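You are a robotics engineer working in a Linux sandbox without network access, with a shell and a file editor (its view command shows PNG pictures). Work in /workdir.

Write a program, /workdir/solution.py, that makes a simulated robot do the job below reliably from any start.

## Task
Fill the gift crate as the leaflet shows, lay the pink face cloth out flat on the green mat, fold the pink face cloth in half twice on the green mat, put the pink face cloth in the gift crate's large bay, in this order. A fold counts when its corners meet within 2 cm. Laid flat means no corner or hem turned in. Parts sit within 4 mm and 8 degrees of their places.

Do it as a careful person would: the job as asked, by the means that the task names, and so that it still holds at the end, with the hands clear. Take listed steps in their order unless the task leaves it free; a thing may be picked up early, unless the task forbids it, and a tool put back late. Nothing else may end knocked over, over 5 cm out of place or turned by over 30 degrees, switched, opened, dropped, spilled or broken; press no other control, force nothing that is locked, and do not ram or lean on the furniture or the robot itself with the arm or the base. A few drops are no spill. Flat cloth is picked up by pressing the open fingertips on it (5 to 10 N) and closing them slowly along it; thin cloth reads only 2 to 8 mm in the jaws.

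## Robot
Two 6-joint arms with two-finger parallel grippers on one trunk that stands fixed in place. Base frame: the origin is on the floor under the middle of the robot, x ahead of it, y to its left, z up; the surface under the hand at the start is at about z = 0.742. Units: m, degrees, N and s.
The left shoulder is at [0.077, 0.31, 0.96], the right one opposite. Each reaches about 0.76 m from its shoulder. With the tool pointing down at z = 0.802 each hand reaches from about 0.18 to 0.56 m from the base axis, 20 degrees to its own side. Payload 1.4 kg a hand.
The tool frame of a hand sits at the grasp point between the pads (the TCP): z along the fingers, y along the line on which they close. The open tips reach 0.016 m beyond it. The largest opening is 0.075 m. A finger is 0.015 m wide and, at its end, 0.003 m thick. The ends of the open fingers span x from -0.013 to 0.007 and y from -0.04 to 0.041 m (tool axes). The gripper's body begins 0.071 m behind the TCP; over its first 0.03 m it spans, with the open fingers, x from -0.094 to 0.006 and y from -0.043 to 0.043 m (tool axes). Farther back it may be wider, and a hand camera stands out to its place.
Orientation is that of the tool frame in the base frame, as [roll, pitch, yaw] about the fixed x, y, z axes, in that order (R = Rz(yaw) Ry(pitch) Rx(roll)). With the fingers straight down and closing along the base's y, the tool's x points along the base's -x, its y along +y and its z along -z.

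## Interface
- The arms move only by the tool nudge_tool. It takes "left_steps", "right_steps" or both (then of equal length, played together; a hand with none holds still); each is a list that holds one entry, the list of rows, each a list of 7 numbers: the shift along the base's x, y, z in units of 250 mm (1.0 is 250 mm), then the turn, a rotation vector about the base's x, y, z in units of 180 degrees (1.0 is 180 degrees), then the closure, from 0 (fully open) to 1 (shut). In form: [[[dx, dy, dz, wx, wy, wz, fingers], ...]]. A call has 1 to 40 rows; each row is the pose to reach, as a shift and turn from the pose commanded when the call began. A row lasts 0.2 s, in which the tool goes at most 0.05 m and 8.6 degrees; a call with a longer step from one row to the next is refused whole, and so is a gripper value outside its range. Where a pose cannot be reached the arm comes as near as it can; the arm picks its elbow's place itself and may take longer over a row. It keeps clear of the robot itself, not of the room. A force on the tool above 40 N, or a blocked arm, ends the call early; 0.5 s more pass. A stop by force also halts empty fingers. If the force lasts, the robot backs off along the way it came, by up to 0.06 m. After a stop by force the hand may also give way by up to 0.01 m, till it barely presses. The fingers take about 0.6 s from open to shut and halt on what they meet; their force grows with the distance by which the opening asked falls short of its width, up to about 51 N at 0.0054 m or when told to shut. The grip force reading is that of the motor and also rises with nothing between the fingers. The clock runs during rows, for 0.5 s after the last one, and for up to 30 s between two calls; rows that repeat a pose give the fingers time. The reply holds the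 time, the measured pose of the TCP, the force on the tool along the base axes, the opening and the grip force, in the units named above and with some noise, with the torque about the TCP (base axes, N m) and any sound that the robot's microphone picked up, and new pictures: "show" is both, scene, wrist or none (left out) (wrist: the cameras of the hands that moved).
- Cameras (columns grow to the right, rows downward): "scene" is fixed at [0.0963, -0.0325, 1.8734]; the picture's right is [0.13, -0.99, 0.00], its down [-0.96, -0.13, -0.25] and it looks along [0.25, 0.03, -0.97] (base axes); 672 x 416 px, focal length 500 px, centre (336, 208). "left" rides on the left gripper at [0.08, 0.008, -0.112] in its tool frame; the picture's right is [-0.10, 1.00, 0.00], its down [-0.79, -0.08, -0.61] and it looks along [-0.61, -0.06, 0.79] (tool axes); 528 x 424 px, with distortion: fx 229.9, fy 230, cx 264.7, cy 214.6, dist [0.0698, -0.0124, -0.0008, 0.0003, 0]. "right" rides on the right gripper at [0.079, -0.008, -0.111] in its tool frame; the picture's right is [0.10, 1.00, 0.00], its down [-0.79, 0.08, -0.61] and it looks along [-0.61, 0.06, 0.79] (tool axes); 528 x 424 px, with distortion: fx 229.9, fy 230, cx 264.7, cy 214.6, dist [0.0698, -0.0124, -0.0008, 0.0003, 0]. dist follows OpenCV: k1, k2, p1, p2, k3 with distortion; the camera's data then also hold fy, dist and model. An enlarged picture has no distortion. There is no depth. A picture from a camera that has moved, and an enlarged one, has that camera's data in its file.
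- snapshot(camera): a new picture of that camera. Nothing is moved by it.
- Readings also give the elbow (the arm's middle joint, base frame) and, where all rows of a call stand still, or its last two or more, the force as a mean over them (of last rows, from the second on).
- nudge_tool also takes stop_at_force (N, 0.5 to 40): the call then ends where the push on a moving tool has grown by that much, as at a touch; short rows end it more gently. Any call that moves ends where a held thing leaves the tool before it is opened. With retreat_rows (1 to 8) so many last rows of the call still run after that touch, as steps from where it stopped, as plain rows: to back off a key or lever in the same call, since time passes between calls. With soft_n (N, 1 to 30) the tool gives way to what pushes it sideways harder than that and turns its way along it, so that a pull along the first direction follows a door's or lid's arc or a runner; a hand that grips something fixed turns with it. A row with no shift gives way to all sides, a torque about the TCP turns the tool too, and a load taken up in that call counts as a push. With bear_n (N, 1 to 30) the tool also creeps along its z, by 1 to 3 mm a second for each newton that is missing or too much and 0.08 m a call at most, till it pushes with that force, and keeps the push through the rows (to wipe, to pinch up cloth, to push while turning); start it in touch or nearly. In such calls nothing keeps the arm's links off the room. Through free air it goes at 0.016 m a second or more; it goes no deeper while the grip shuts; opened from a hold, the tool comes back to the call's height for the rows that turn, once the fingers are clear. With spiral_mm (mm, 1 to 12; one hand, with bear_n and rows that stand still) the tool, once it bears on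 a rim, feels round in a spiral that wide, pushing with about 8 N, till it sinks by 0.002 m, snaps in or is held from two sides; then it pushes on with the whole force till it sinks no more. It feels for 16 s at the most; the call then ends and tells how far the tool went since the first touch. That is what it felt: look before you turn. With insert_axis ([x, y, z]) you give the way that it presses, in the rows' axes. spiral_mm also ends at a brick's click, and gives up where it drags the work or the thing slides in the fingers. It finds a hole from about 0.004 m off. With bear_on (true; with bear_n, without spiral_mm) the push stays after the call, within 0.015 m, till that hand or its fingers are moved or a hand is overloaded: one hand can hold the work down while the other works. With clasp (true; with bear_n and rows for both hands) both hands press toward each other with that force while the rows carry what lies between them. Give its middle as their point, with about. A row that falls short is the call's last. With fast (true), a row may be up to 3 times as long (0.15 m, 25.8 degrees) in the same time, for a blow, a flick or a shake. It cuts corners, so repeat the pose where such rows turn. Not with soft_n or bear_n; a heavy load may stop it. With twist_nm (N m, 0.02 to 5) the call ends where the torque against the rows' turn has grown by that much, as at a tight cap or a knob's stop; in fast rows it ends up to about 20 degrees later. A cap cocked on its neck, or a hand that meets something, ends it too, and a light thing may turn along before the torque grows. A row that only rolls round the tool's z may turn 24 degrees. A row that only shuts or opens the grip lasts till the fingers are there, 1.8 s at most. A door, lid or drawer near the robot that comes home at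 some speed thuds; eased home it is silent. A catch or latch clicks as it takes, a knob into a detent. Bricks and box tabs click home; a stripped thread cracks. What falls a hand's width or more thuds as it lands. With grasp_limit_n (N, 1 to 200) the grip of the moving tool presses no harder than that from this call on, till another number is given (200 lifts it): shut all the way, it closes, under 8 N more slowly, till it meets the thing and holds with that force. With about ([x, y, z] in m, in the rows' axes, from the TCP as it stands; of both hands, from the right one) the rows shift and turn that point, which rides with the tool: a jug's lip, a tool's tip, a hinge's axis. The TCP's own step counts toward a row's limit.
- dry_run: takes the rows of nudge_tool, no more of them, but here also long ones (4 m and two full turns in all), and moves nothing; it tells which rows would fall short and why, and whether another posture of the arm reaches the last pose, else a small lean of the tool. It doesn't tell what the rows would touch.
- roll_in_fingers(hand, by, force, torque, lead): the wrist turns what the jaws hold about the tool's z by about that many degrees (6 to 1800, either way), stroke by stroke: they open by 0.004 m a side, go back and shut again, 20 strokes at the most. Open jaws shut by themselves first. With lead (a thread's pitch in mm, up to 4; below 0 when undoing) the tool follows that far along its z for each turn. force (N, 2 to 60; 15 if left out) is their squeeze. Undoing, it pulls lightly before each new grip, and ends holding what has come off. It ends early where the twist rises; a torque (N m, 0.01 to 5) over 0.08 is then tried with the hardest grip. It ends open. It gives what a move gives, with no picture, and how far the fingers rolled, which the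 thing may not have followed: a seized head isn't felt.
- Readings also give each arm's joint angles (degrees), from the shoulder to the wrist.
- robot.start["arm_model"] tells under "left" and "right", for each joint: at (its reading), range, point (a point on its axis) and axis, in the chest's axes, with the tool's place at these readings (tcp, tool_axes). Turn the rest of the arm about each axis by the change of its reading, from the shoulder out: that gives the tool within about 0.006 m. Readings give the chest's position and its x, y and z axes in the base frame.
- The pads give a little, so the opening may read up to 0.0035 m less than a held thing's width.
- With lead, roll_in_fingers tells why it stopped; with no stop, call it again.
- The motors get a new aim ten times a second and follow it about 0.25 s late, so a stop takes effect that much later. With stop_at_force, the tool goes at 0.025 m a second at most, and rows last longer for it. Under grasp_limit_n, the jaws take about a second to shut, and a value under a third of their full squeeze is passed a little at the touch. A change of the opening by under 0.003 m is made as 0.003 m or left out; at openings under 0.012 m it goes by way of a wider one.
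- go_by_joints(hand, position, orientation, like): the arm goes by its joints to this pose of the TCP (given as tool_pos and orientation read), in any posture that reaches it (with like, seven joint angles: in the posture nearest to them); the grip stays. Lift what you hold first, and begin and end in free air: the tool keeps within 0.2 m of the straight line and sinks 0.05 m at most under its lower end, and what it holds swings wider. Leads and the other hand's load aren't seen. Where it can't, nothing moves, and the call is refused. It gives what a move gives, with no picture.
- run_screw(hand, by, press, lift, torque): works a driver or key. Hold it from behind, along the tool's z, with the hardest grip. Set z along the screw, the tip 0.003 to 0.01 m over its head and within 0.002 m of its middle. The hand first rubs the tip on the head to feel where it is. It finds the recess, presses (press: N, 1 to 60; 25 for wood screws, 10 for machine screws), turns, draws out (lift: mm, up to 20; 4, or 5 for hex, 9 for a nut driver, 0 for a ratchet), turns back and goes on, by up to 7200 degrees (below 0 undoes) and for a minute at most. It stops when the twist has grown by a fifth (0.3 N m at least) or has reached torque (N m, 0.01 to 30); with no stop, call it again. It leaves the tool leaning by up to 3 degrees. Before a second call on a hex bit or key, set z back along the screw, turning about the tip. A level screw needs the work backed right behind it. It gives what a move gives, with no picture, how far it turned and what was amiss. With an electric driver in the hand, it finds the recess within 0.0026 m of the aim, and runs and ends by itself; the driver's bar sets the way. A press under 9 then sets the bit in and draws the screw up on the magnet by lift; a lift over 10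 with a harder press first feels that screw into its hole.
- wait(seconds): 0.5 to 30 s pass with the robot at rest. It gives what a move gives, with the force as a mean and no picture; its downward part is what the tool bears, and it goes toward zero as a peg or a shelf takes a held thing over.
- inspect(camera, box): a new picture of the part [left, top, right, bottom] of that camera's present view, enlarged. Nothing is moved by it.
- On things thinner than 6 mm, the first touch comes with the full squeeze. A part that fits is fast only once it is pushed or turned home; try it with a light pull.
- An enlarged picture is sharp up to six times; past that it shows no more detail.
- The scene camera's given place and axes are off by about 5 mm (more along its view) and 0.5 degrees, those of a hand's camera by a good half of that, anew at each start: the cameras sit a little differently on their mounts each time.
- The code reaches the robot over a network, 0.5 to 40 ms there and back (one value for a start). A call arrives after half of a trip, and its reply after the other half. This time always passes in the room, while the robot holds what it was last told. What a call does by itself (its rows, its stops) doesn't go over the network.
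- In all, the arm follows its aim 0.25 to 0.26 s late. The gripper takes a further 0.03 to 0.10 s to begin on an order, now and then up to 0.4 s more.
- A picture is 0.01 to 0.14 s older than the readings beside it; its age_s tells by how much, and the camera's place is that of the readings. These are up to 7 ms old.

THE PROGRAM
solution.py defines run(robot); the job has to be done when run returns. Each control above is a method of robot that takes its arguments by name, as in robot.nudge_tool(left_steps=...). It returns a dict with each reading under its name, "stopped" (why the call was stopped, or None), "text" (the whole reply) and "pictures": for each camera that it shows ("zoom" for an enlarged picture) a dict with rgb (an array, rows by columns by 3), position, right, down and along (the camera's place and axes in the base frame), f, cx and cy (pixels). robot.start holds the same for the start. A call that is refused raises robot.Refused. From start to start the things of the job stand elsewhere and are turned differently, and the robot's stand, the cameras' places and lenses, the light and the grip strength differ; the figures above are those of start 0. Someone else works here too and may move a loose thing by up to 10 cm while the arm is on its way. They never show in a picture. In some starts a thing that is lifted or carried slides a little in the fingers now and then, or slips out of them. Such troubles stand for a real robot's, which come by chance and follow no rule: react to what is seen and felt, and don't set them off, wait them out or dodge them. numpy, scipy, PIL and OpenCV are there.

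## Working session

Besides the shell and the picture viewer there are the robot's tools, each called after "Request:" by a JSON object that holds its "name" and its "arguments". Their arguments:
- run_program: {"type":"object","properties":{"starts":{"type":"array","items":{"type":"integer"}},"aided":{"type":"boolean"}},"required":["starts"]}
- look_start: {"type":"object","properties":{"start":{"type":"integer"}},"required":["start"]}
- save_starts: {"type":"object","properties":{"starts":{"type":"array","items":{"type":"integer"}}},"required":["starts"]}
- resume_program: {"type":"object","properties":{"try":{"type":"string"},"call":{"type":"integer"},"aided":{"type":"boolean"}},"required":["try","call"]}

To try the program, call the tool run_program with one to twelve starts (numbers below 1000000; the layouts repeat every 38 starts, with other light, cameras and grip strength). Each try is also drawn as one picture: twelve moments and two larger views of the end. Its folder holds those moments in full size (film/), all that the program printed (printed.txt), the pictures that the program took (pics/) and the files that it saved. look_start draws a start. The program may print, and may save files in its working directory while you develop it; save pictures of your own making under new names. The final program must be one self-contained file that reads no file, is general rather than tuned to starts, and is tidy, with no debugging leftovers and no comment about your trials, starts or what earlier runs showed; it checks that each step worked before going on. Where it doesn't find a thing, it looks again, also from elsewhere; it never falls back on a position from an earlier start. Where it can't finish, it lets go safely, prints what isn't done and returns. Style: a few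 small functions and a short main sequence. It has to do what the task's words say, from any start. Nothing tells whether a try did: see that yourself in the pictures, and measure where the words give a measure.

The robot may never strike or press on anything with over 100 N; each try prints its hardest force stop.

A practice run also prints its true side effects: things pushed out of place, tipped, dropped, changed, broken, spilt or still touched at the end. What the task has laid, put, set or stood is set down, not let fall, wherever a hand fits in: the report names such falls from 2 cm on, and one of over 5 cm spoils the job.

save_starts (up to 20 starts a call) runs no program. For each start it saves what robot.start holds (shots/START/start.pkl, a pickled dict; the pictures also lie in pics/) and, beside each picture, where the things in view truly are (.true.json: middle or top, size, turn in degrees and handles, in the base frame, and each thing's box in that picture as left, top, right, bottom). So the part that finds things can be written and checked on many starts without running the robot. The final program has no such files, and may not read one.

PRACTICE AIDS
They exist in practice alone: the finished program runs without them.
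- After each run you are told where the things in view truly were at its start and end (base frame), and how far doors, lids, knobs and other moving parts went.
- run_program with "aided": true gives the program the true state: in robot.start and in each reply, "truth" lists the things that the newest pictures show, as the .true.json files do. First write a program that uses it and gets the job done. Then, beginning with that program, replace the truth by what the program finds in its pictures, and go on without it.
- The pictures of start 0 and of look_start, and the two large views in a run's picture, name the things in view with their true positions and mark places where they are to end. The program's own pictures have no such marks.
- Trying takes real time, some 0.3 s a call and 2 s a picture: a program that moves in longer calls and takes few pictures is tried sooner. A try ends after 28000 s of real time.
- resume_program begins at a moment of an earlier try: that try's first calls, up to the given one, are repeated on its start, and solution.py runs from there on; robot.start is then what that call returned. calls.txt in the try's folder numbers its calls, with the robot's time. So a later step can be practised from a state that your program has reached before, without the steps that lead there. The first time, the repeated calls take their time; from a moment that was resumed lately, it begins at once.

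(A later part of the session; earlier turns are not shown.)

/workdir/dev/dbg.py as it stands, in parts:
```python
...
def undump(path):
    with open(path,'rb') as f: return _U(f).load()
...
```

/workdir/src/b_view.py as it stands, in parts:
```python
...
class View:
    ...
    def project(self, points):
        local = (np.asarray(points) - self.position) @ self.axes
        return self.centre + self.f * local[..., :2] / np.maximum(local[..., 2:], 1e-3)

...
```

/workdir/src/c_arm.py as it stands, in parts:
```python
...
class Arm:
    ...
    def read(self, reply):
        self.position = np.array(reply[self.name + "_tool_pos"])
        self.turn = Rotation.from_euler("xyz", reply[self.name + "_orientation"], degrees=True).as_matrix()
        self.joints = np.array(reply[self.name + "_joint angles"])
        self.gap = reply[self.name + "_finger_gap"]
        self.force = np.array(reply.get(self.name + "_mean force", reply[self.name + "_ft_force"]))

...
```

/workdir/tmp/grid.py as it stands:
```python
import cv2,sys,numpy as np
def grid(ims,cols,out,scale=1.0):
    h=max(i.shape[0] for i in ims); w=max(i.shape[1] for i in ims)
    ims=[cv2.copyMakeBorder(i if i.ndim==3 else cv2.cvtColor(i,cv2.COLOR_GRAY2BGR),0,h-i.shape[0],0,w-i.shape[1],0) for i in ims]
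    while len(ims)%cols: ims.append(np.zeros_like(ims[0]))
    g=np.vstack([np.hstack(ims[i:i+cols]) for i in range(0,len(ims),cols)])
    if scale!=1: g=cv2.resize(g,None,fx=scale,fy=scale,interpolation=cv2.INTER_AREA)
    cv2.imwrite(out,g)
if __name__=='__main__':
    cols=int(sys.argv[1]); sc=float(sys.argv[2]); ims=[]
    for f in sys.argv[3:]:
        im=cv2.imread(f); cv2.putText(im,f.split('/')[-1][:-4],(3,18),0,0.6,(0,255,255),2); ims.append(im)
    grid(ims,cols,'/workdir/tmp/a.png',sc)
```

```bash
cd /workdir && for s in 5 8 1 23 9 19; do echo == $s; tmp/L $s 'CLOTH|film|shut|grips|moved|TEXT' 40 170; done
```

```text
== 5
 22    35 CLOTH 0.331  [63,171,121,212] [213,205] mid [28,-16] | open 0.34 top 0.802 30[57,18] 21[109,-104] 01[43,96] 32[-9,218] c1[382,-103]
 22    35 grips [4.31, 3.81, 3.71, 3.66]
 shut  l [476,-33,746] f[-2,1,8] gap6.1 r [493,-180,748] f[-1,-1,9] gap5.3
  film open 1.0 0.753 d [267,371,263,261,373,261]
 57   116 CLOTH 1.068 FLAT [261,260,267,266] [376,370] mid [-29,25] | open 1.0 top 0.753 d [267,371,263,261,373,261]
 shut  l [516,46,745] f[5,0,8] gap3.9 r [497,-166,747] f[3,0,8] gap5.0
  film fold1 0.48 0.781 30[21,-17] 21[26,1] 01[21,266] 32[16,248] c1[265,-173]
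  film open 0.52 0.761 30[-9,-8] 21[-9,-2] 01[21,266] 32[21,260] c1[265,-173]
 89   178 CLOTH 0.554  [132,264,125,263] [292,294] mid [-98,26] | open 0.52 top 0.761 30[-9,-8] 21[-9,-2] 01[21,266] 32[21,260] c1[265,-173]
 shut  r [340,47,752] f[3,1,8] gap7.3
  film fold2 0.25 0.797 30[-15,-4] 21[-9,-2] 01[15,57] 32[9,55] c1[265,-170] MAX 64
  film open 0.28 0.777 30[-7,-15] 21[-11,-2] 01[-10,-4] 32[-6,-17] c1[265,-170] MAX 25
116   226 CLOTH 0.286  [129,131,131,137] [187,186] mid [-111,-51] | open 0.28 top 0.777 30[-7,-15] 21[-11,-2] 01[-10,-4] 32[-6,-17] c1[265,-170] MAX 25
120   230 cloth has moved
  film open 0.28 0.777 30[-7,-15] 21[-11,-2] 01[-10,-4] 32[-6,-17] c1[265,-170] MAX 25
136   258 CLOTH 0.063  [4,125,64,104] [127,104] mid [-150,-21] | open 0.28 top 0.777 30[-7,-15] 21[-11,-2] 01[-10,-4] 32[-6,-17] c1[265,-170] MAX 25
151   289 CLOTH 0.265  [132,114,126,129] [182,172] mid [-112,-50] | open 0.28 top 0.777 30[-7,-15] 21[-11,-2] 01[-10,-4] 32[-6,-17] c1[265,-170] MAX 25
== 8
 22    36 CLOTH 0.380  [141,210,149,117] [186,235] mid [6,-27] | open 0.38 top 0.797 30[96,-5] 21[79,-146] 01[64,62] 32[81,203] c1[404,-33]
 22    36 grips [4.75, 4.3, 4.28, 4.12]
 shut  l [565,-5,744] f[-3,1,8] gap7.1 r [517,-153,745] f[-2,-1,8] gap3.6
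  film open 0.95 0.772 d [266,365,232,264,359,263]
 57   115 CLOTH 0.998  [263,261,235,264] [359,364] mid [-15,-20] | open 0.95 top 0.772 d [266,365,232,264,359,263]
 72   147 CLOTH 1.004  [266,263,236,263] [360,366] mid [-15,-20] | open 0.95 top 0.772 d [266,365,232,264,359,263]
 72   147 grips [5.09, 4.99, 4.96, 4.95]
 shut  l [406,73,744] f[-1,-2,9] gap4.2 r [369,-123,746] f[0,1,8] gap4.6
  film open 0.69 0.764 30[-129,25] 21[-103,16] 01[3,255] 32[-23,264] c1[529,-195]
107   223 CLOTH 0.731  [183,259,196,262] [311,333] mid [16,-30] | open 0.69 top 0.764 30[-129,25] 21[-103,16] 01[3,255] 32[-23,264] c1[529,-195]
107   223 grips [4.84, 4.64, 4.62, 4.51]
 shut  l [453,47,745] f[-2,0,9] gap7.1 r [452,-161,748] f[0,1,9] gap7.1
  film open 0.65 0.772 30[85,18] 21[129,26] 01[32,264] 32[-12,256] c1[414,-217]
== 1
 22    36 CLOTH 0.305  [57,170,132,214] [208,211] mid [41,39] | open 0.32 top 0.801 30[65,5] 21[90,-111] 01[42,92] 32[17,208] c1[355,160]
 22    36 grips [4.75, 4.02, 3.55, 3.45]
 shut  l [450,231,747] f[-2,0,9] gap6.1 r [453,89,746] f[-2,-1,8] gap3.4
  film open 0.98 0.774 d [267,371,244,262,357,256]
 55   128 CLOTH 1.062 FLAT [264,261,260,267] [373,371] mid [13,-35] | open 1.0 top 0.751 d [267,371,262,262,373,261]
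 shut  l [505,203,747] f[3,2,8] gap6.1 r [503,-10,748] f[5,0,9] gap3.4
  film fold1 0.49 0.78 30[21,-15] 21[31,-1] 01[12,265] 32[2,251] c1[260,-38]
  film open 0.52 0.761 30[-9,-11] 21[0,-8] 01[12,265] 32[3,262] c1[260,-38]
 89   198 CLOTH 0.537  [129,263,125,267] [292,295] mid [-55,-38] | open 0.52 top 0.761 30[-9,-11] 21[0,-8] 01[12,265] 32[3,262] c1[260,-38]
 shut  l [331,191,749] f[-2,3,11] gap7.6
  film fold2 0.26 0.808 30[-14,-51] 21[-1,-8] 01[19,67] 32[6,24] c1[260,-37] MAX 78
  film open 0.27 0.778 30[-9,-7] 21[-4,-8] 01[3,-3] 32[-2,-2] c1[260,-37] MAX 12
118   244 CLOTH 0.266  [132,126,128,137] [184,186] mid [-61,-107] | open 0.27 top 0.778 30[-9,-7] 21[-4,-8] 01[3,-3] 32[-2,-2] c1[260,-37] MAX 12
 shut  r [322,3,752] f[-1,-4,10] gap8.7
  film hang 0.13 0.933 30[3,-69] 21[7,36] 01[0,104] 32[-4,-1] c1[353,-68]
  film bay 0.25 0.81 30[6,-45] 21[-6,-3] 01[-14,39] 32[-2,-3] c1[355,-250] MAX 45
  film open 0.27 0.787 30[-5,-14] 21[-26,3] 01[-23,8] 32[-2,-9] c1[354,-256] MAX 29
147   296 CLOTH 0.250  [122,122,115,141] [178,175] mid [16,-326] | open 0.27 top 0.783 30[-5,-14] 21[-26,3] 01[-23,8] 32[-2,-9] c1[354,-256] MAX 29
== 23
 22    38 CLOTH 0.362  [91,163,131,229] [220,225] mid [51,26] | open 0.36 top 0.799 30[64,15] 21[117,-101] 01[33,101] 32[-20,217] c1[302,-114]
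 22    38 grips [4.72, 4.15, 4.0, 3.9]
 shut  l [405,-40,747] f[-1,0,8] gap6.0 r [427,-187,746] f[-2,0,9] gap5.2
  film open 0.98 0.775 d [266,370,239,262,352,255]
 57   115 CLOTH 1.065 FLAT [261,260,262,267] [372,371] mid [42,61] | open 1.0 top 0.752 d [266,370,261,262,372,260]
 shut  l [489,39,742] f[4,0,8] gap4.0 r [482,-175,746] f[3,-1,8] gap4.8
  film fold1 0.48 0.784 30[25,-14] 21[26,2] 01[9,267] 32[8,251] c1[241,-194]
  film open 0.52 0.76 30[-7,-8] 21[-9,-2] 01[9,267] 32[11,261] c1[241,-194]
 90   183 CLOTH 0.552  [133,266,128,268] [295,299] mid [-28,58] | open 0.52 top 0.76 30[-7,-8] 21[-9,-2] 01[9,267] 32[11,261] c1[241,-194]
 shut  r [315,35,748] f[-1,2,8] gap9.4
  film fold2 0.25 0.805 30[-12,-29] 21[-9,-3] 01[6,56] 32[3,30] c1[241,-191] MAX 61
  film open 0.28 0.775 30[-6,-10] 21[-11,-3] 01[-10,-4] 32[-5,-11] c1[241,-191] MAX 21
118   232 CLOTH 0.277  [134,127,130,131] [186,184] mid [-37,-18] | open 0.28 top 0.775 30[-6,-10] 21[-11,-3] 01[-10,-4] 32[-5,-11] c1[241,-191] MAX 21
 shut  r [297,-167,753] f[-1,-5,13] gap9.0
  film hang 0.15 0.932 30[20,-56] 21[-79,50] 01[-96,99] 32[3,-7] c1[392,-244]
  film bay 0.23 0.808 30[16,-46] 21[-91,-89] 01[-108,-47] 32[-1,-4] c1[397,-417]
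  film open 0.28 0.779 30[0,-19] 21[-97,-111] 01[-111,-83] 32[-14,9] c1[397,-417]
142   269 CLOTH 0.272  [133,125,122,137] [181,184] mid [14,-324] | open 0.28 top 0.779 30[0,-19] 21[-97,-111] 01[-111,-83] 32[-14,9] c1[397,-417]
== 9
 22    38 CLOTH 0.328  [73,158,140,214] [208,211] mid [58,-55] | open 0.34 top 0.801 30[79,3] 21[85,-121] 01[60,79] 32[54,203] c1[362,-30]
 22    38 grips [4.76, 4.01, 4.01, 3.94]
 shut  l [483,23,746] f[-1,0,8] gap6.0 r [454,-121,746] f[-1,0,9] gap6.2
  film open 1.0 0.75 d [268,377,265,262,369,261]
 57   120 CLOTH 1.066 FLAT [264,261,263,264] [370,375] mid [11,61] | open 1.0 top 0.75 d [268,377,265,262,369,261]
 shut  l [509,189,744] f[4,0,9] gap5.5 r [503,-27,749] f[5,0,8] gap4.1
  film fold1 0.47 0.782 30[14,-19] 21[21,-5] 01[4,264] 32[-3,250] c1[269,-42]
  film open 0.54 0.76 30[-20,-14] 21[-9,-11] 01[4,264] 32[-7,261] c1[269,-42]
 91   186 CLOTH 0.551  [132,266,141,252] [299,287] mid [-59,59] | open 0.54 top 0.76 30[-20,-14] 21[-9,-11] 01[4,264] 32[-7,261] c1[269,-42]
 shut  l [325,177,748] f[-1,3,9] gap7.4
  film fold2 0.25 0.805 30[-21,-3] 21[-10,-11] 01[16,50] 32[5,58] c1[268,-40] MAX 66
  film open 0.27 0.798 30[-17,-45] 21[-12,-11] 01[8,20] 32[3,-14] c1[268,-40] MAX 48
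120   232 CLOTH 0.284  [137,128,128,138] [194,181] mid [-59,-16] | open 0.28 top 0.781 30[-17,-18] 21[-12,-11] 01[8,-7] 32[3,-14] c1[268,-40] MAX 27
 shut  r [324,-8,755] f[-1,-3,12] gap9.0
  film hang 0.14 0.928 30[9,-57] 21[-77,53] 01[-77,106] 32[9,-4] c1[430,-96]
  film bay 0.23 0.806 30[5,-46] 21[-115,-120] 01[-118,-73] 32[2,1] c1[466,-244]
  film open 0.28 0.783 30[-3,-27] 21[-105,-147] 01[-119,-108] 32[-17,12] c1[466,-244]
148   283 CLOTH 0.279  [126,121,108,147] [180,174] mid [17,-331] | open 0.29 top 0.781 30[-6,-26] 21[-105,-147] 01[-118,-110] 32[-19,11] c1[466,-244]
== 19
 22    34 CLOTH 0.353  [64,162,144,238] [205,234] mid [38,-55] | open 0.36 top 0.798 30[62,3] 21[95,-138] 01[52,75] 32[19,216] c1[390,-164]
 22    34 grips [4.75, 4.23, 4.12, 3.96]
 shut  l [410,-92,757] f[-1,0,8] gap5.9 r [492,-257,747] f[-3,0,9] gap4.2
  film open 0.65 0.784 30[53,-152] 21[179,-129] 01[178,195] 32[52,172] c1[310,-86]
 57   122 CLOTH 0.710  [260,259,117,262] [266,351] mid [21,63] | open 0.67 top 0.784 30[56,-156] 21[207,-152] 01[175,199] 32[24,195] c1[310,-86]
 72   154 CLOTH 0.702  [261,254,120,262] [262,351] mid [19,64] | open 0.67 top 0.784 30[56,-156] 21[207,-152] 01[175,199] 32[24,195] c1[310,-86]
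 72   154 grips [4.8, 4.41, 4.18, 3.84]
  TEXT 85 nudge_tool stopped in row 9 (right hand): the held thing left the tool; the commanded pose is now the measured one
 shut stopped in row 9 (right hand): the held thing left the tool; the comma l [469,90,746] f[-1,0,9] gap12.6 r [350,-62,748] f[0,-1,9] gap12.0
  film open 0.67 0.783 30[56,-161] 21[204,-162] 01[174,196] 32[26,197] c1[311,-78]
105   232 CLOTH 0.710  [263,278,111,264] [270,362] mid [23,63] | open 0.67 top 0.783 30[56,-161] 21[204,-162] 01[174,196] 32[26,197] c1[311,-78]
120   263 CLOTH 0.700  [262,272,113,261] [265,360] mid [22,64] | open 0.67 top 0.783 30[56,-161] 21[204,-162] 01[174,196] 32[26,197] c1[311,-78]
120   263 grips [4.85, 4.66, 4.07, 3.43]
 shut  l [348,-79,746] f[0,0,8] gap3.8 r [504,-197,747] f[-3,-1,9] gap6.1
  film open 0.78 0.765 d [144,302,263,256,297,154]
```

```bash
cd /workdir && ls runs/029_start8 runs/029_start19 runs/029_start5 | tr '\n' ' '; python3 tmp/grid.py 5 0.85 runs/029_start8/c*.png runs/029_start19/c*.png runs/029_start5/c*.png
```

```text
runs/029_start19: c022.pkl c022.png c057.pkl c057.png c072.pkl c072.png c105.pkl c105.png c120.pkl c120.png calls.txt film film.png log.txt pics printed.txt s01_open.png s02_open.png s03_open.png solution.py  runs/029_start5: c022.pkl c022.png c057.pkl c057.png c089.pkl c089.png c116.pkl c116.png c136.pkl c136.png c151.pkl c151.png calls.txt film film.png flat.pkl fold1.pkl fold2.pkl log.txt pics printed.txt s01_open.png s02_fold1.png s03_open.png s04_fold2.png s05_open.png s06_open.png solution.py  runs/029_start8: c022.pkl c022.png c057.pkl c057.png c072.pkl c072.png c107.pkl c107.png calls.txt film film.png log.txt pics printed.txt s01_open.png s02_open.png s03_open.png solution.py 
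```

View /workdir/tmp/a.png

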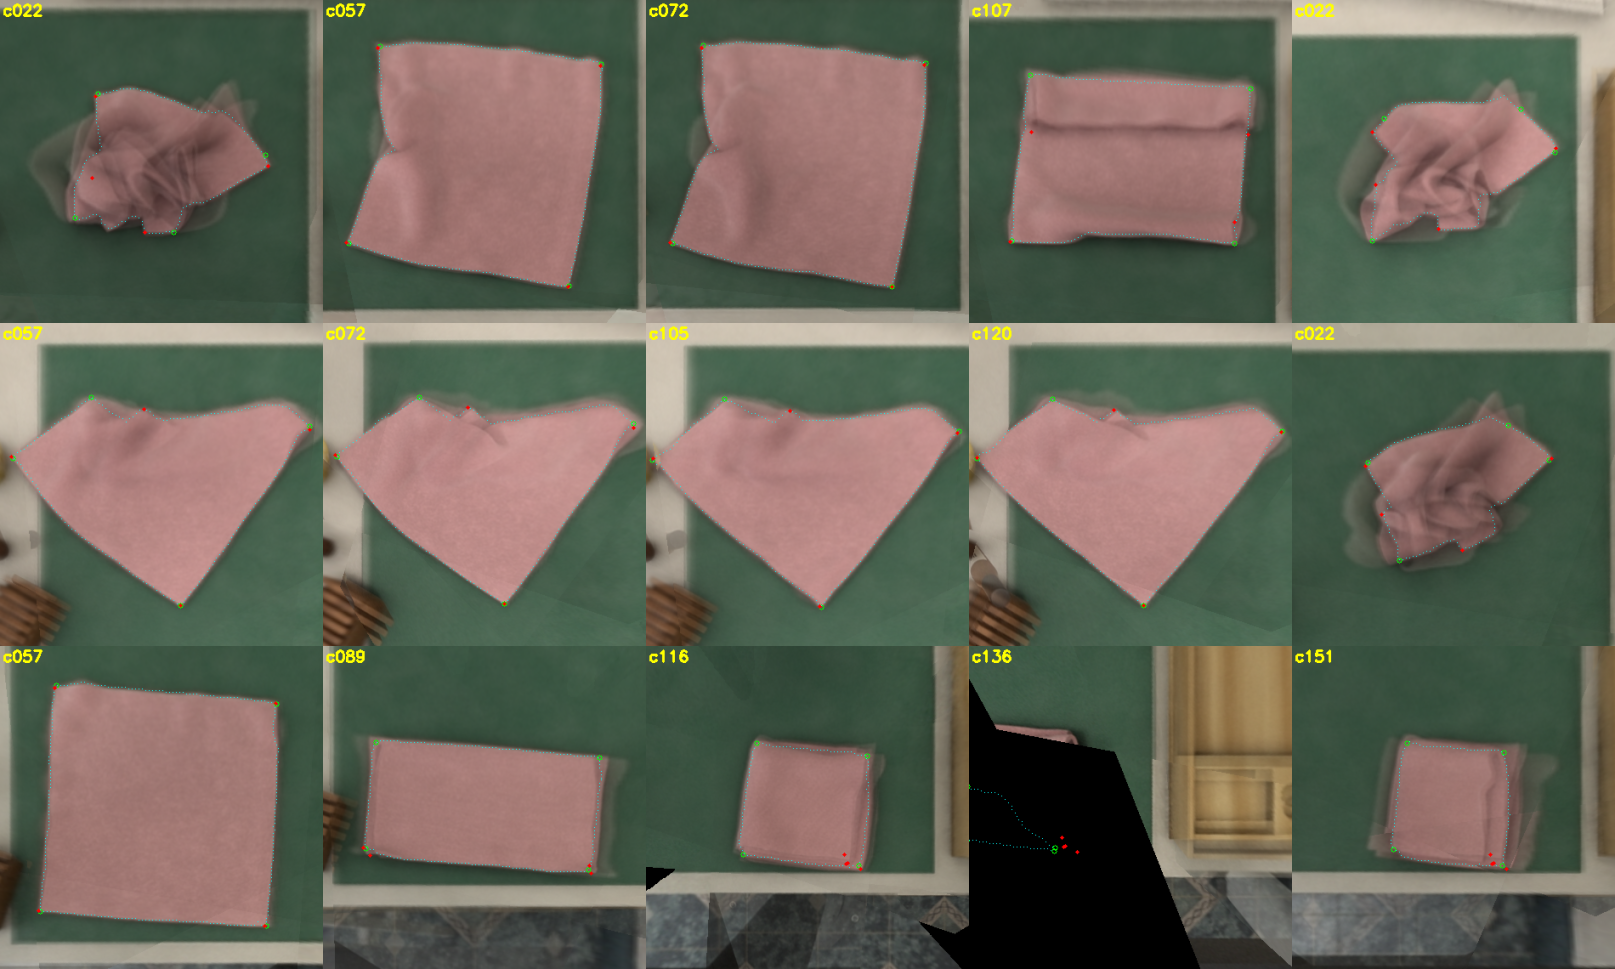

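```bash
cd /workdir && cat tmp/env.py; cat dev/cl.py; cat mk.sh; cat > tmp/w1.py <<'E'
exec(open('/workdir/tmp/env.py').read())
ims=[]
for f in ['029_start5/c116','029_start23/c118','029_start9/c091']:
    mat,views,T=undump(f'runs/{f}.pkl'); t=T['pink face cloth']; print(f,t['own_corners'],t['top_z'])
    c=np.array(t['own_corners'])[1]
    for v in views[:4]:
        p=v.project(c).astype(int); im=np.ascontiguousarray(v.rgb[:,:,::-1]); x,y=np.clip(p[0],60,im.shape[1]-60),np.clip(p[1],50,im.shape[0]-50)
        ims.append(cv2.resize(im[y-50:y+50,x-60:x+60],None,fx=3,fy=3,interpolation=cv2.INTER_CUBIC))
cv2.imwrite('tmp/a.png',np.concatenate([np.concatenate(ims[i:i+4],1) for i in (0,4,8)],0))
E
python3 tmp/w1.py
```

```text
import glob,json,sys,pickle
sys.path.insert(0,'/workdir/tmp')
for f in sorted(glob.glob('/workdir/src/*.py')): exec(compile(open(f).read(),f,'exec'))
exec(open('/workdir/dev/dbg.py').read())
from grid import grid as montage
def true(s):
    T={}
    for c in ('scene','left','right'):
        for t in json.load(open(f'/workdir/shots/{s}/pics/000_{c}.true.json'))['things']: T[t['name']]=t
    return T
def bgr(v): return np.ascontiguousarray(v.rgb[:,:,::-1]).clip(0,255).astype(np.uint8)
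def dots(im,P,col=(0,255,0),r=1):
    for p in np.reshape(P,(-1,2)):
        if abs(p).max()<5000: cv2.circle(im,tuple(np.rint(p*16).astype(int)),int(r*16),col,-1,cv2.LINE_AA,4)
    return im
def survey(s):
    rig,V=undump(f'/workdir/runs/019_start{s}/survey.pkl'); m=at(rig.mat,MAT_Z)
    for c,v,j in V: v.rgb=v.rgb.astype(np.float32); v.position=m+(v.position-m)*1.0102
    T=true(s); off=rig.mat-(np.array(T["gift crate's large bay"]['top'][:2])+[-0.019,0.325])
    return rig,V,T,off
def start_rig(robot):
    rig=Rig(Spy(robot)); find_mat(rig)
    b=rig.robot.T["gift crate's large bay"]['top']; rig.off=rig.mat-(np.array(b[:2])+[-0.019,0.325])
    rig.look('scene')
    for arm in rig.arms:
        rig.park(rig.other(arm))
        for _ in tour(rig,arm,at(rig.mat_corners(),MAT_Z),3):
            rig.look(arm.name); f=rig.last_fit; log(arm.name,f.met.sum(),round(f.share,2),mm(f.x[:3]),np.degrees(f.x[3:]).round(1),mm(arm.finger_offset))
    return rig
def load_rig(robot,path):
    rig,extra=undump(path); rig.robot=Spy(robot); rig.call('wait',seconds=0.5); return rig
def corners(rig,tag,top=0.85): return np.array(shot(rig,tag,top)['own_corners'])+np.r_[rig.off,0]
def press_close(rig,arms,force=7,rows=8,mode='bear'):
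    for a in arms:
        rig.shift(a,-0.04*UP,stop_at_force=4); brief(rig," touch",[a])
        still=[(a.position,a.turn,a.opening)]
        close=[(a.position,a.turn,a.opening*(1-(i+1)/rows)) for i in range(rows)]
        if mode=='bear': rig.play({a:still*3+close},bear_n=force)
        elif mode=='axis': rig.play({a:still*3+close},bear_n=force,insert_axis=[0,0,-1])
        else: rig.play({a:[(p-mode*UP,t,o) for p,t,o in still*2+close+close[-1:]]})
        brief(rig,' shut',[a])
def pinch(rig,T,gap=0.05,**kw):
    for a,(xy,R) in T.items(): rig.travel(a,at(xy,0.81)-TIP*R[:,2],R,gap,floor=0.81)
    rig.settle({a:Goal(at(xy,0.756)-TIP*R[:,2],R) for a,(xy,R) in T.items()},0.003); brief(rig,' near',list(T))
    press_close(rig,list(T),**kw)
def tipgoal(p,R,o=None): return Goal(np.asarray(p)-TIP*R[:,2],R,o)
def apinch(rig,T,gap=0.04,force=7,rows=8,z0=0.758):
    """T: arm -> (xy of centre, R, anchor direction xy (unit, toward the fixed finger) or 0)"""
    for a,(xy,R,d) in T.items(): rig.travel(a,at(xy,0.80)-TIP*R[:,2],R,gap,floor=0.80)
    rig.settle({a:Goal(at(xy,z0)-TIP*R[:,2],R) for a,(xy,R,d) in T.items()},0.002); brief(rig,' near',list(T))
    for a,(xy,R,d) in T.items():
        rig.shift(a,-0.04*UP,stop_at_force=4); brief(rig," touch",[a])
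    P={}
    for a,(xy,R,d) in T.items():
        P[a]=[(a.position,a.turn,gap)]*3+[(a.position+at(d,0)*gap/2*t,a.turn,gap*(1-t)) for t in np.arange(1,rows+1)/rows]
    rig.play(P,bear_n=force,insert_axis=[0,0,-1]); brief(rig,' shut',list(T))
def tip(rig,a): p,R=rig.pose(a); return p+TIP*R[:,2]
def report(c,pairs): log('   meet',[mm(c[i]-c[j])[:2] for i,j in pairs])

def chk(rig,goals):
    for a,gs in goals.items():
        s=[round(rig.slack(a,g.position,g.turn)) for g in gs]
        if min(s)<1: log('   SLACK',a.name,s)
    return goals
def roll(R,deg): return R@rot([np.radians(deg),0,0])
#!/bin/bash
cd /workdir; cat src/*.py > solution.py; for f in "$@"; do cat dev/$f.py >> solution.py; done; python3 -m py_compile solution.py
029_start5/c116 [[0.255, -0.174, 0.763], [0.265, -0.17, 0.745], [0.254, -0.172, 0.748], [0.248, -0.189, 0.753]] 0.777
029_start23/c118 [[0.231, -0.195, 0.764], [0.241, -0.191, 0.745], [0.23, -0.194, 0.747], [0.225, -0.205, 0.753]] 0.775
029_start9/c091 [[0.273, 0.222, 0.745], [0.269, -0.042, 0.745], [0.26, -0.053, 0.758], [0.253, 0.208, 0.76]] 0.76
```

View /workdir/tmp/a.png

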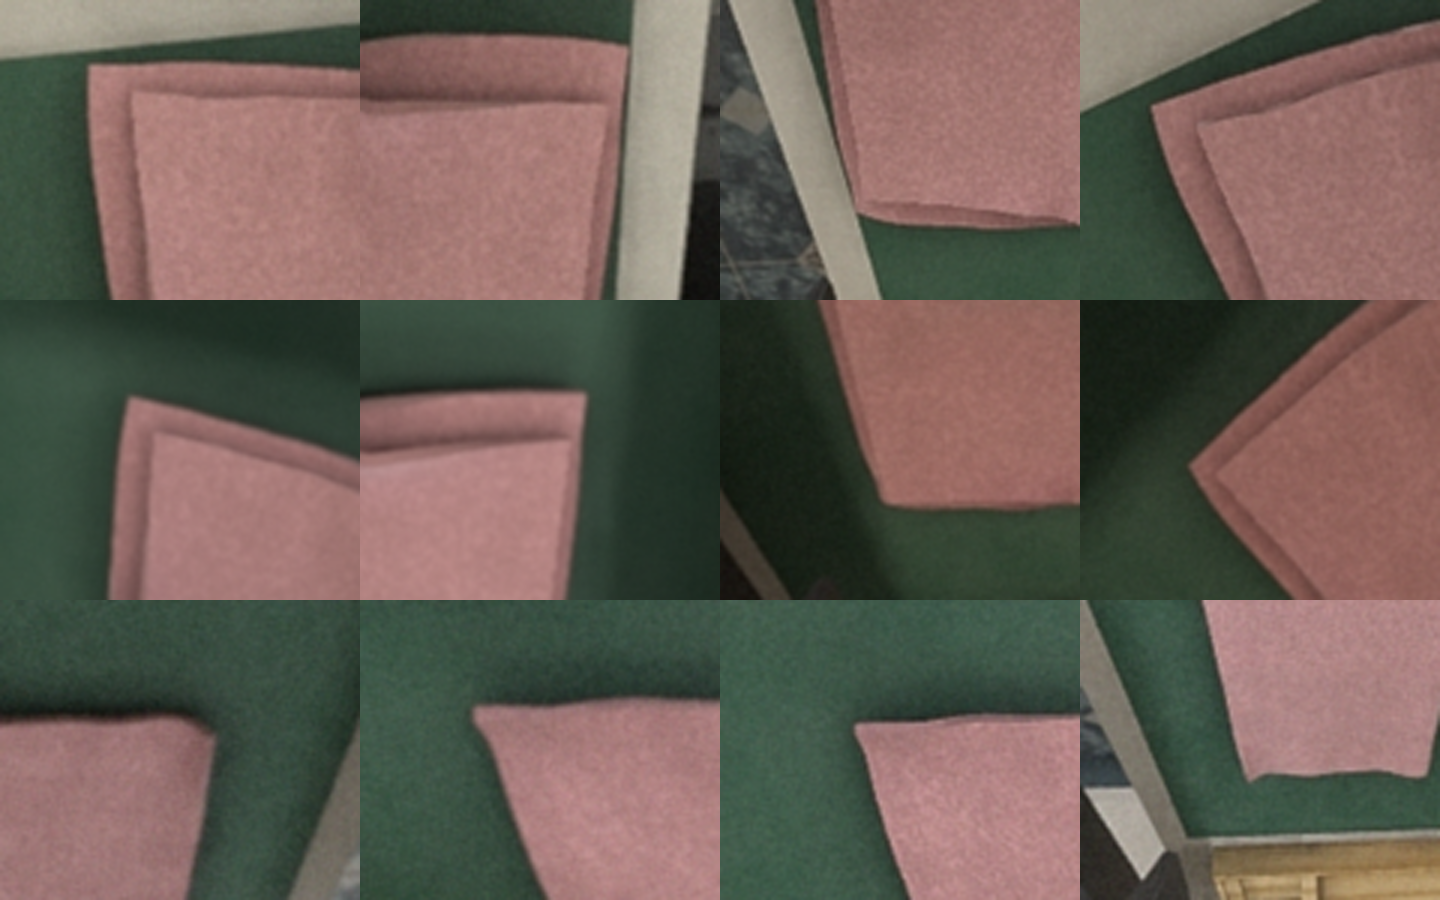

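```bash
cd /workdir && python3 tmp/grid.py 3 0.8 runs/029_start8/s0*.png runs/029_start19/s0*.png; ls runs/029_start8/film | head -20 | tr '\n' ' '
```

```text
00_0s.png 01_20s.png 02_31s.png 03_55s.png 04_77s.png 05_94s.png 06_120s.png 07_137s.png 08_173s.png 09_208s.png 10_235s.png 11_274s.png 
```

View /workdir/tmp/a.png

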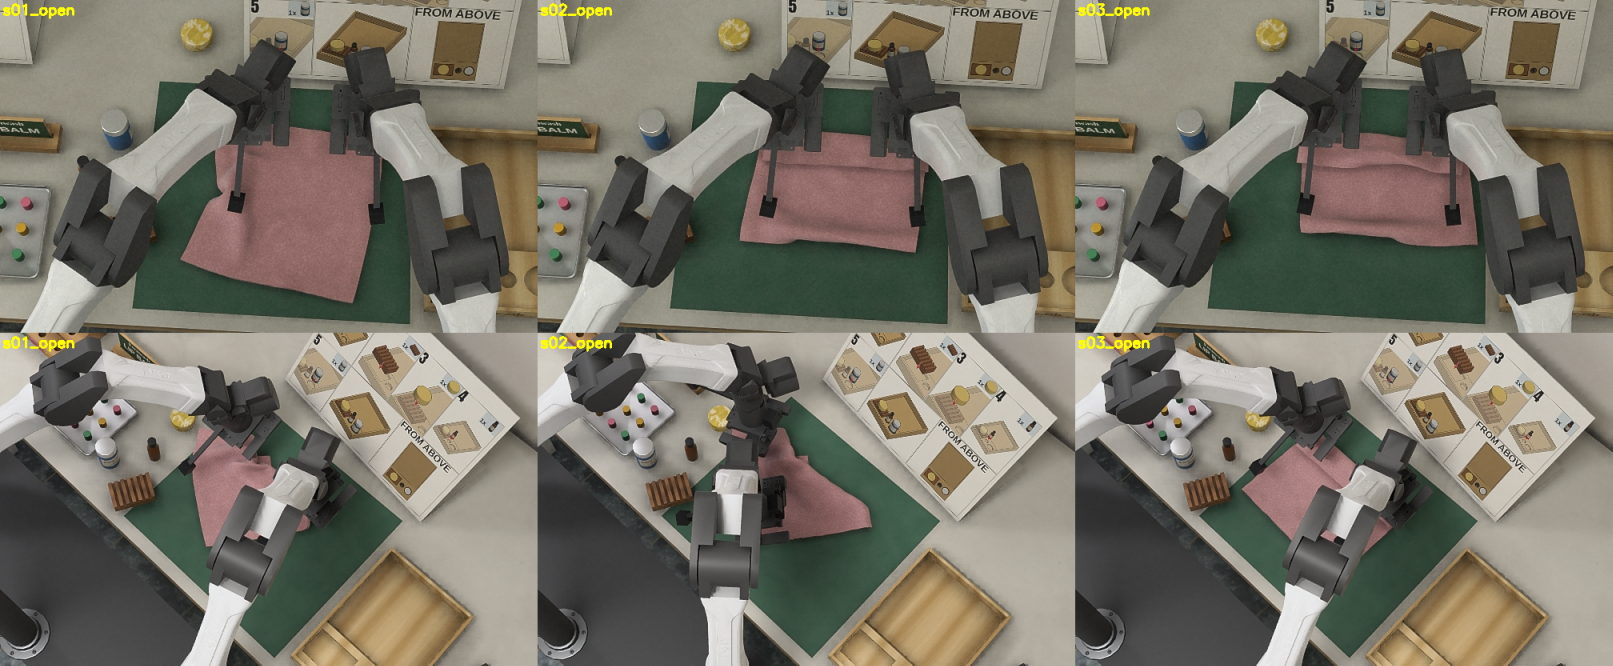

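```bash
cd /workdir && for s in 8 19 9; do echo == $s; tmp/L $s 'draw|shut|touch' 14 150; done; python3 -c "import mujoco" 2>&1 | tail -1; nproc
```

```text
== 8
 touch  l [560,0,747] f[-2,1,3] gap50.0 r [509,-157,747] f[-4,-1,2] gap49.8
 shut  l [565,-5,744] f[-3,1,8] gap7.1 r [517,-153,745] f[-2,-1,8] gap3.6
 draw [[6, 6], [6, 6]]  l [334,27,1012] f[3,-3,1] gap6.7 r [337,-166,1014] f[2,0,2] gap3.4
 draw [[6, 6, 6, 6], [6, 6, 6, 6]]  l [573,28,772] f[-5,4,-1] gap6.7 r [568,-170,770] f[-5,-1,1] gap3.4
 touch  l [406,85,746] f[0,0,1] gap50.0 r [362,-136,748] f[-2,-1,3] gap49.8
 shut  l [406,73,744] f[-1,-2,9] gap4.2 r [369,-123,746] f[0,1,8] gap4.6
 draw [[6, 6], [6, 6]]  l [331,29,1011] f[2,-4,2] gap4.2 r [331,-169,1011] f[2,2,1] gap4.4
 draw [[6, 6, 6, 6], [6, 6, 6, 6]]  l [574,30,772] f[-6,4,1] gap4.2 r [568,-173,770] f[-5,1,0] gap4.4
 touch  l [447,58,747] f[0,0,3] gap49.6 r [446,-171,750] f[0,0,3] gap50.2
 shut  l [453,47,745] f[-2,0,9] gap7.1 r [452,-161,748] f[0,1,9] gap7.1
 draw [[6, 6], [6, 6]]  l [330,31,1009] f[0,-4,1] gap4.2 r [331,-171,1011] f[2,1,1] gap6.7
 draw [[6, 6, 6, 6], [6, 6, 6, 6]]  l [574,32,773] f[-5,3,1] gap4.2 r [568,-171,770] f[-6,-2,0] gap6.5
== 19
 touch  l [404,-87,765] f[0,0,4] gap49.9 r [489,-261,749] f[-3,-1,2] gap50.2
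 shut  l [410,-92,757] f[-1,0,8] gap5.9 r [492,-257,747] f[-3,0,9] gap4.2
 draw [[6, 6], [6, 6]]  l [262,25,1011] f[2,-3,2] gap5.4 r [264,-167,1013] f[1,0,1] gap4.0
 draw [[6, 6, 6, 6], [6, 6, 6, 6]]  l [501,30,771] f[-4,3,0] gap5.4 r [495,-169,770] f[-4,0,0] gap4.0
 touch  l [474,91,747] f[0,0,1] gap50.1 r [335,-74,748] f[-1,-1,2] gap50.2
 shut stopped in row 9 (right hand): the held thing left the tool; the comma l [469,90,746] f[-1,0,9] gap12.6 r [350,-62,748] f[0,-1,9] gap12.0
 touch  l [341,-71,749] f[-1,-1,3] gap49.8 r [508,-202,749] f[5,0,3] gap49.9
 shut  l [348,-79,746] f[0,0,8] gap3.8 r [504,-197,747] f[-3,-1,9] gap6.1
 draw [[6, 6], [6, 6]]  l [260,25,1012] f[1,-4,0] gap3.5 r [271,-166,1014] f[1,1,2] gap4.5
 draw [[6, 6, 6, 6], [6, 6, 6, 6]]  l [499,28,770] f[-4,2,1] gap3.5 r [498,-169,767] f[-3,1,0] gap4.5
== 9
 touch  l [479,29,749] f[1,-1,1] gap50.2 r [451,-123,748] f[2,1,4] gap50.0
 shut  l [483,23,746] f[-1,0,8] gap6.0 r [454,-121,746] f[-1,0,9] gap6.2
 draw [[6, 6], [6, 6]]  l [259,164,1014] f[1,-1,2] gap5.8 r [259,-23,1010] f[2,3,1] gap2.5
 draw [[6, 6, 6, 6], [6, 6, 6, 6]]  l [493,166,770] f[-4,1,0] gap5.8 r [494,-26,770] f[-4,-3,0] gap2.5
 touch  l [517,192,745] f[1,0,3] gap39.6 r [513,-33,751] f[-6,-2,2] gap40.1
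 shut  l [509,189,744] f[4,0,9] gap5.5 r [503,-27,749] f[5,0,8] gap4.1
 draw [[6, 6, 6, 6, 6, 6], [6, 6, 6, 6, 6, 6]]  l [287,194,765] f[-1,0,2] gap4.9 r [283,-26,764] f[1,1,1] gap4.1
 touch  l [322,197,748] f[1,-1,3] gap44.8
 shut  l [325,177,748] f[-1,3,9] gap7.4
 draw [[6, 6, 6, 6, 6, 6]]  l [321,-10,779] f[-3,3,1] gap7.4
 touch  r [322,-35,752] f[0,-1,2] gap54.6
 shut  r [324,-8,755] f[-1,-3,12] gap9.0
 draw [[6, 6, 6]]  r [403,-3,894] f[-5,-3,-1] gap8.9
 draw [[6, 6, 6, 6, 6]]  r [392,-323,773] f[0,0,1] gap8.8
2
```

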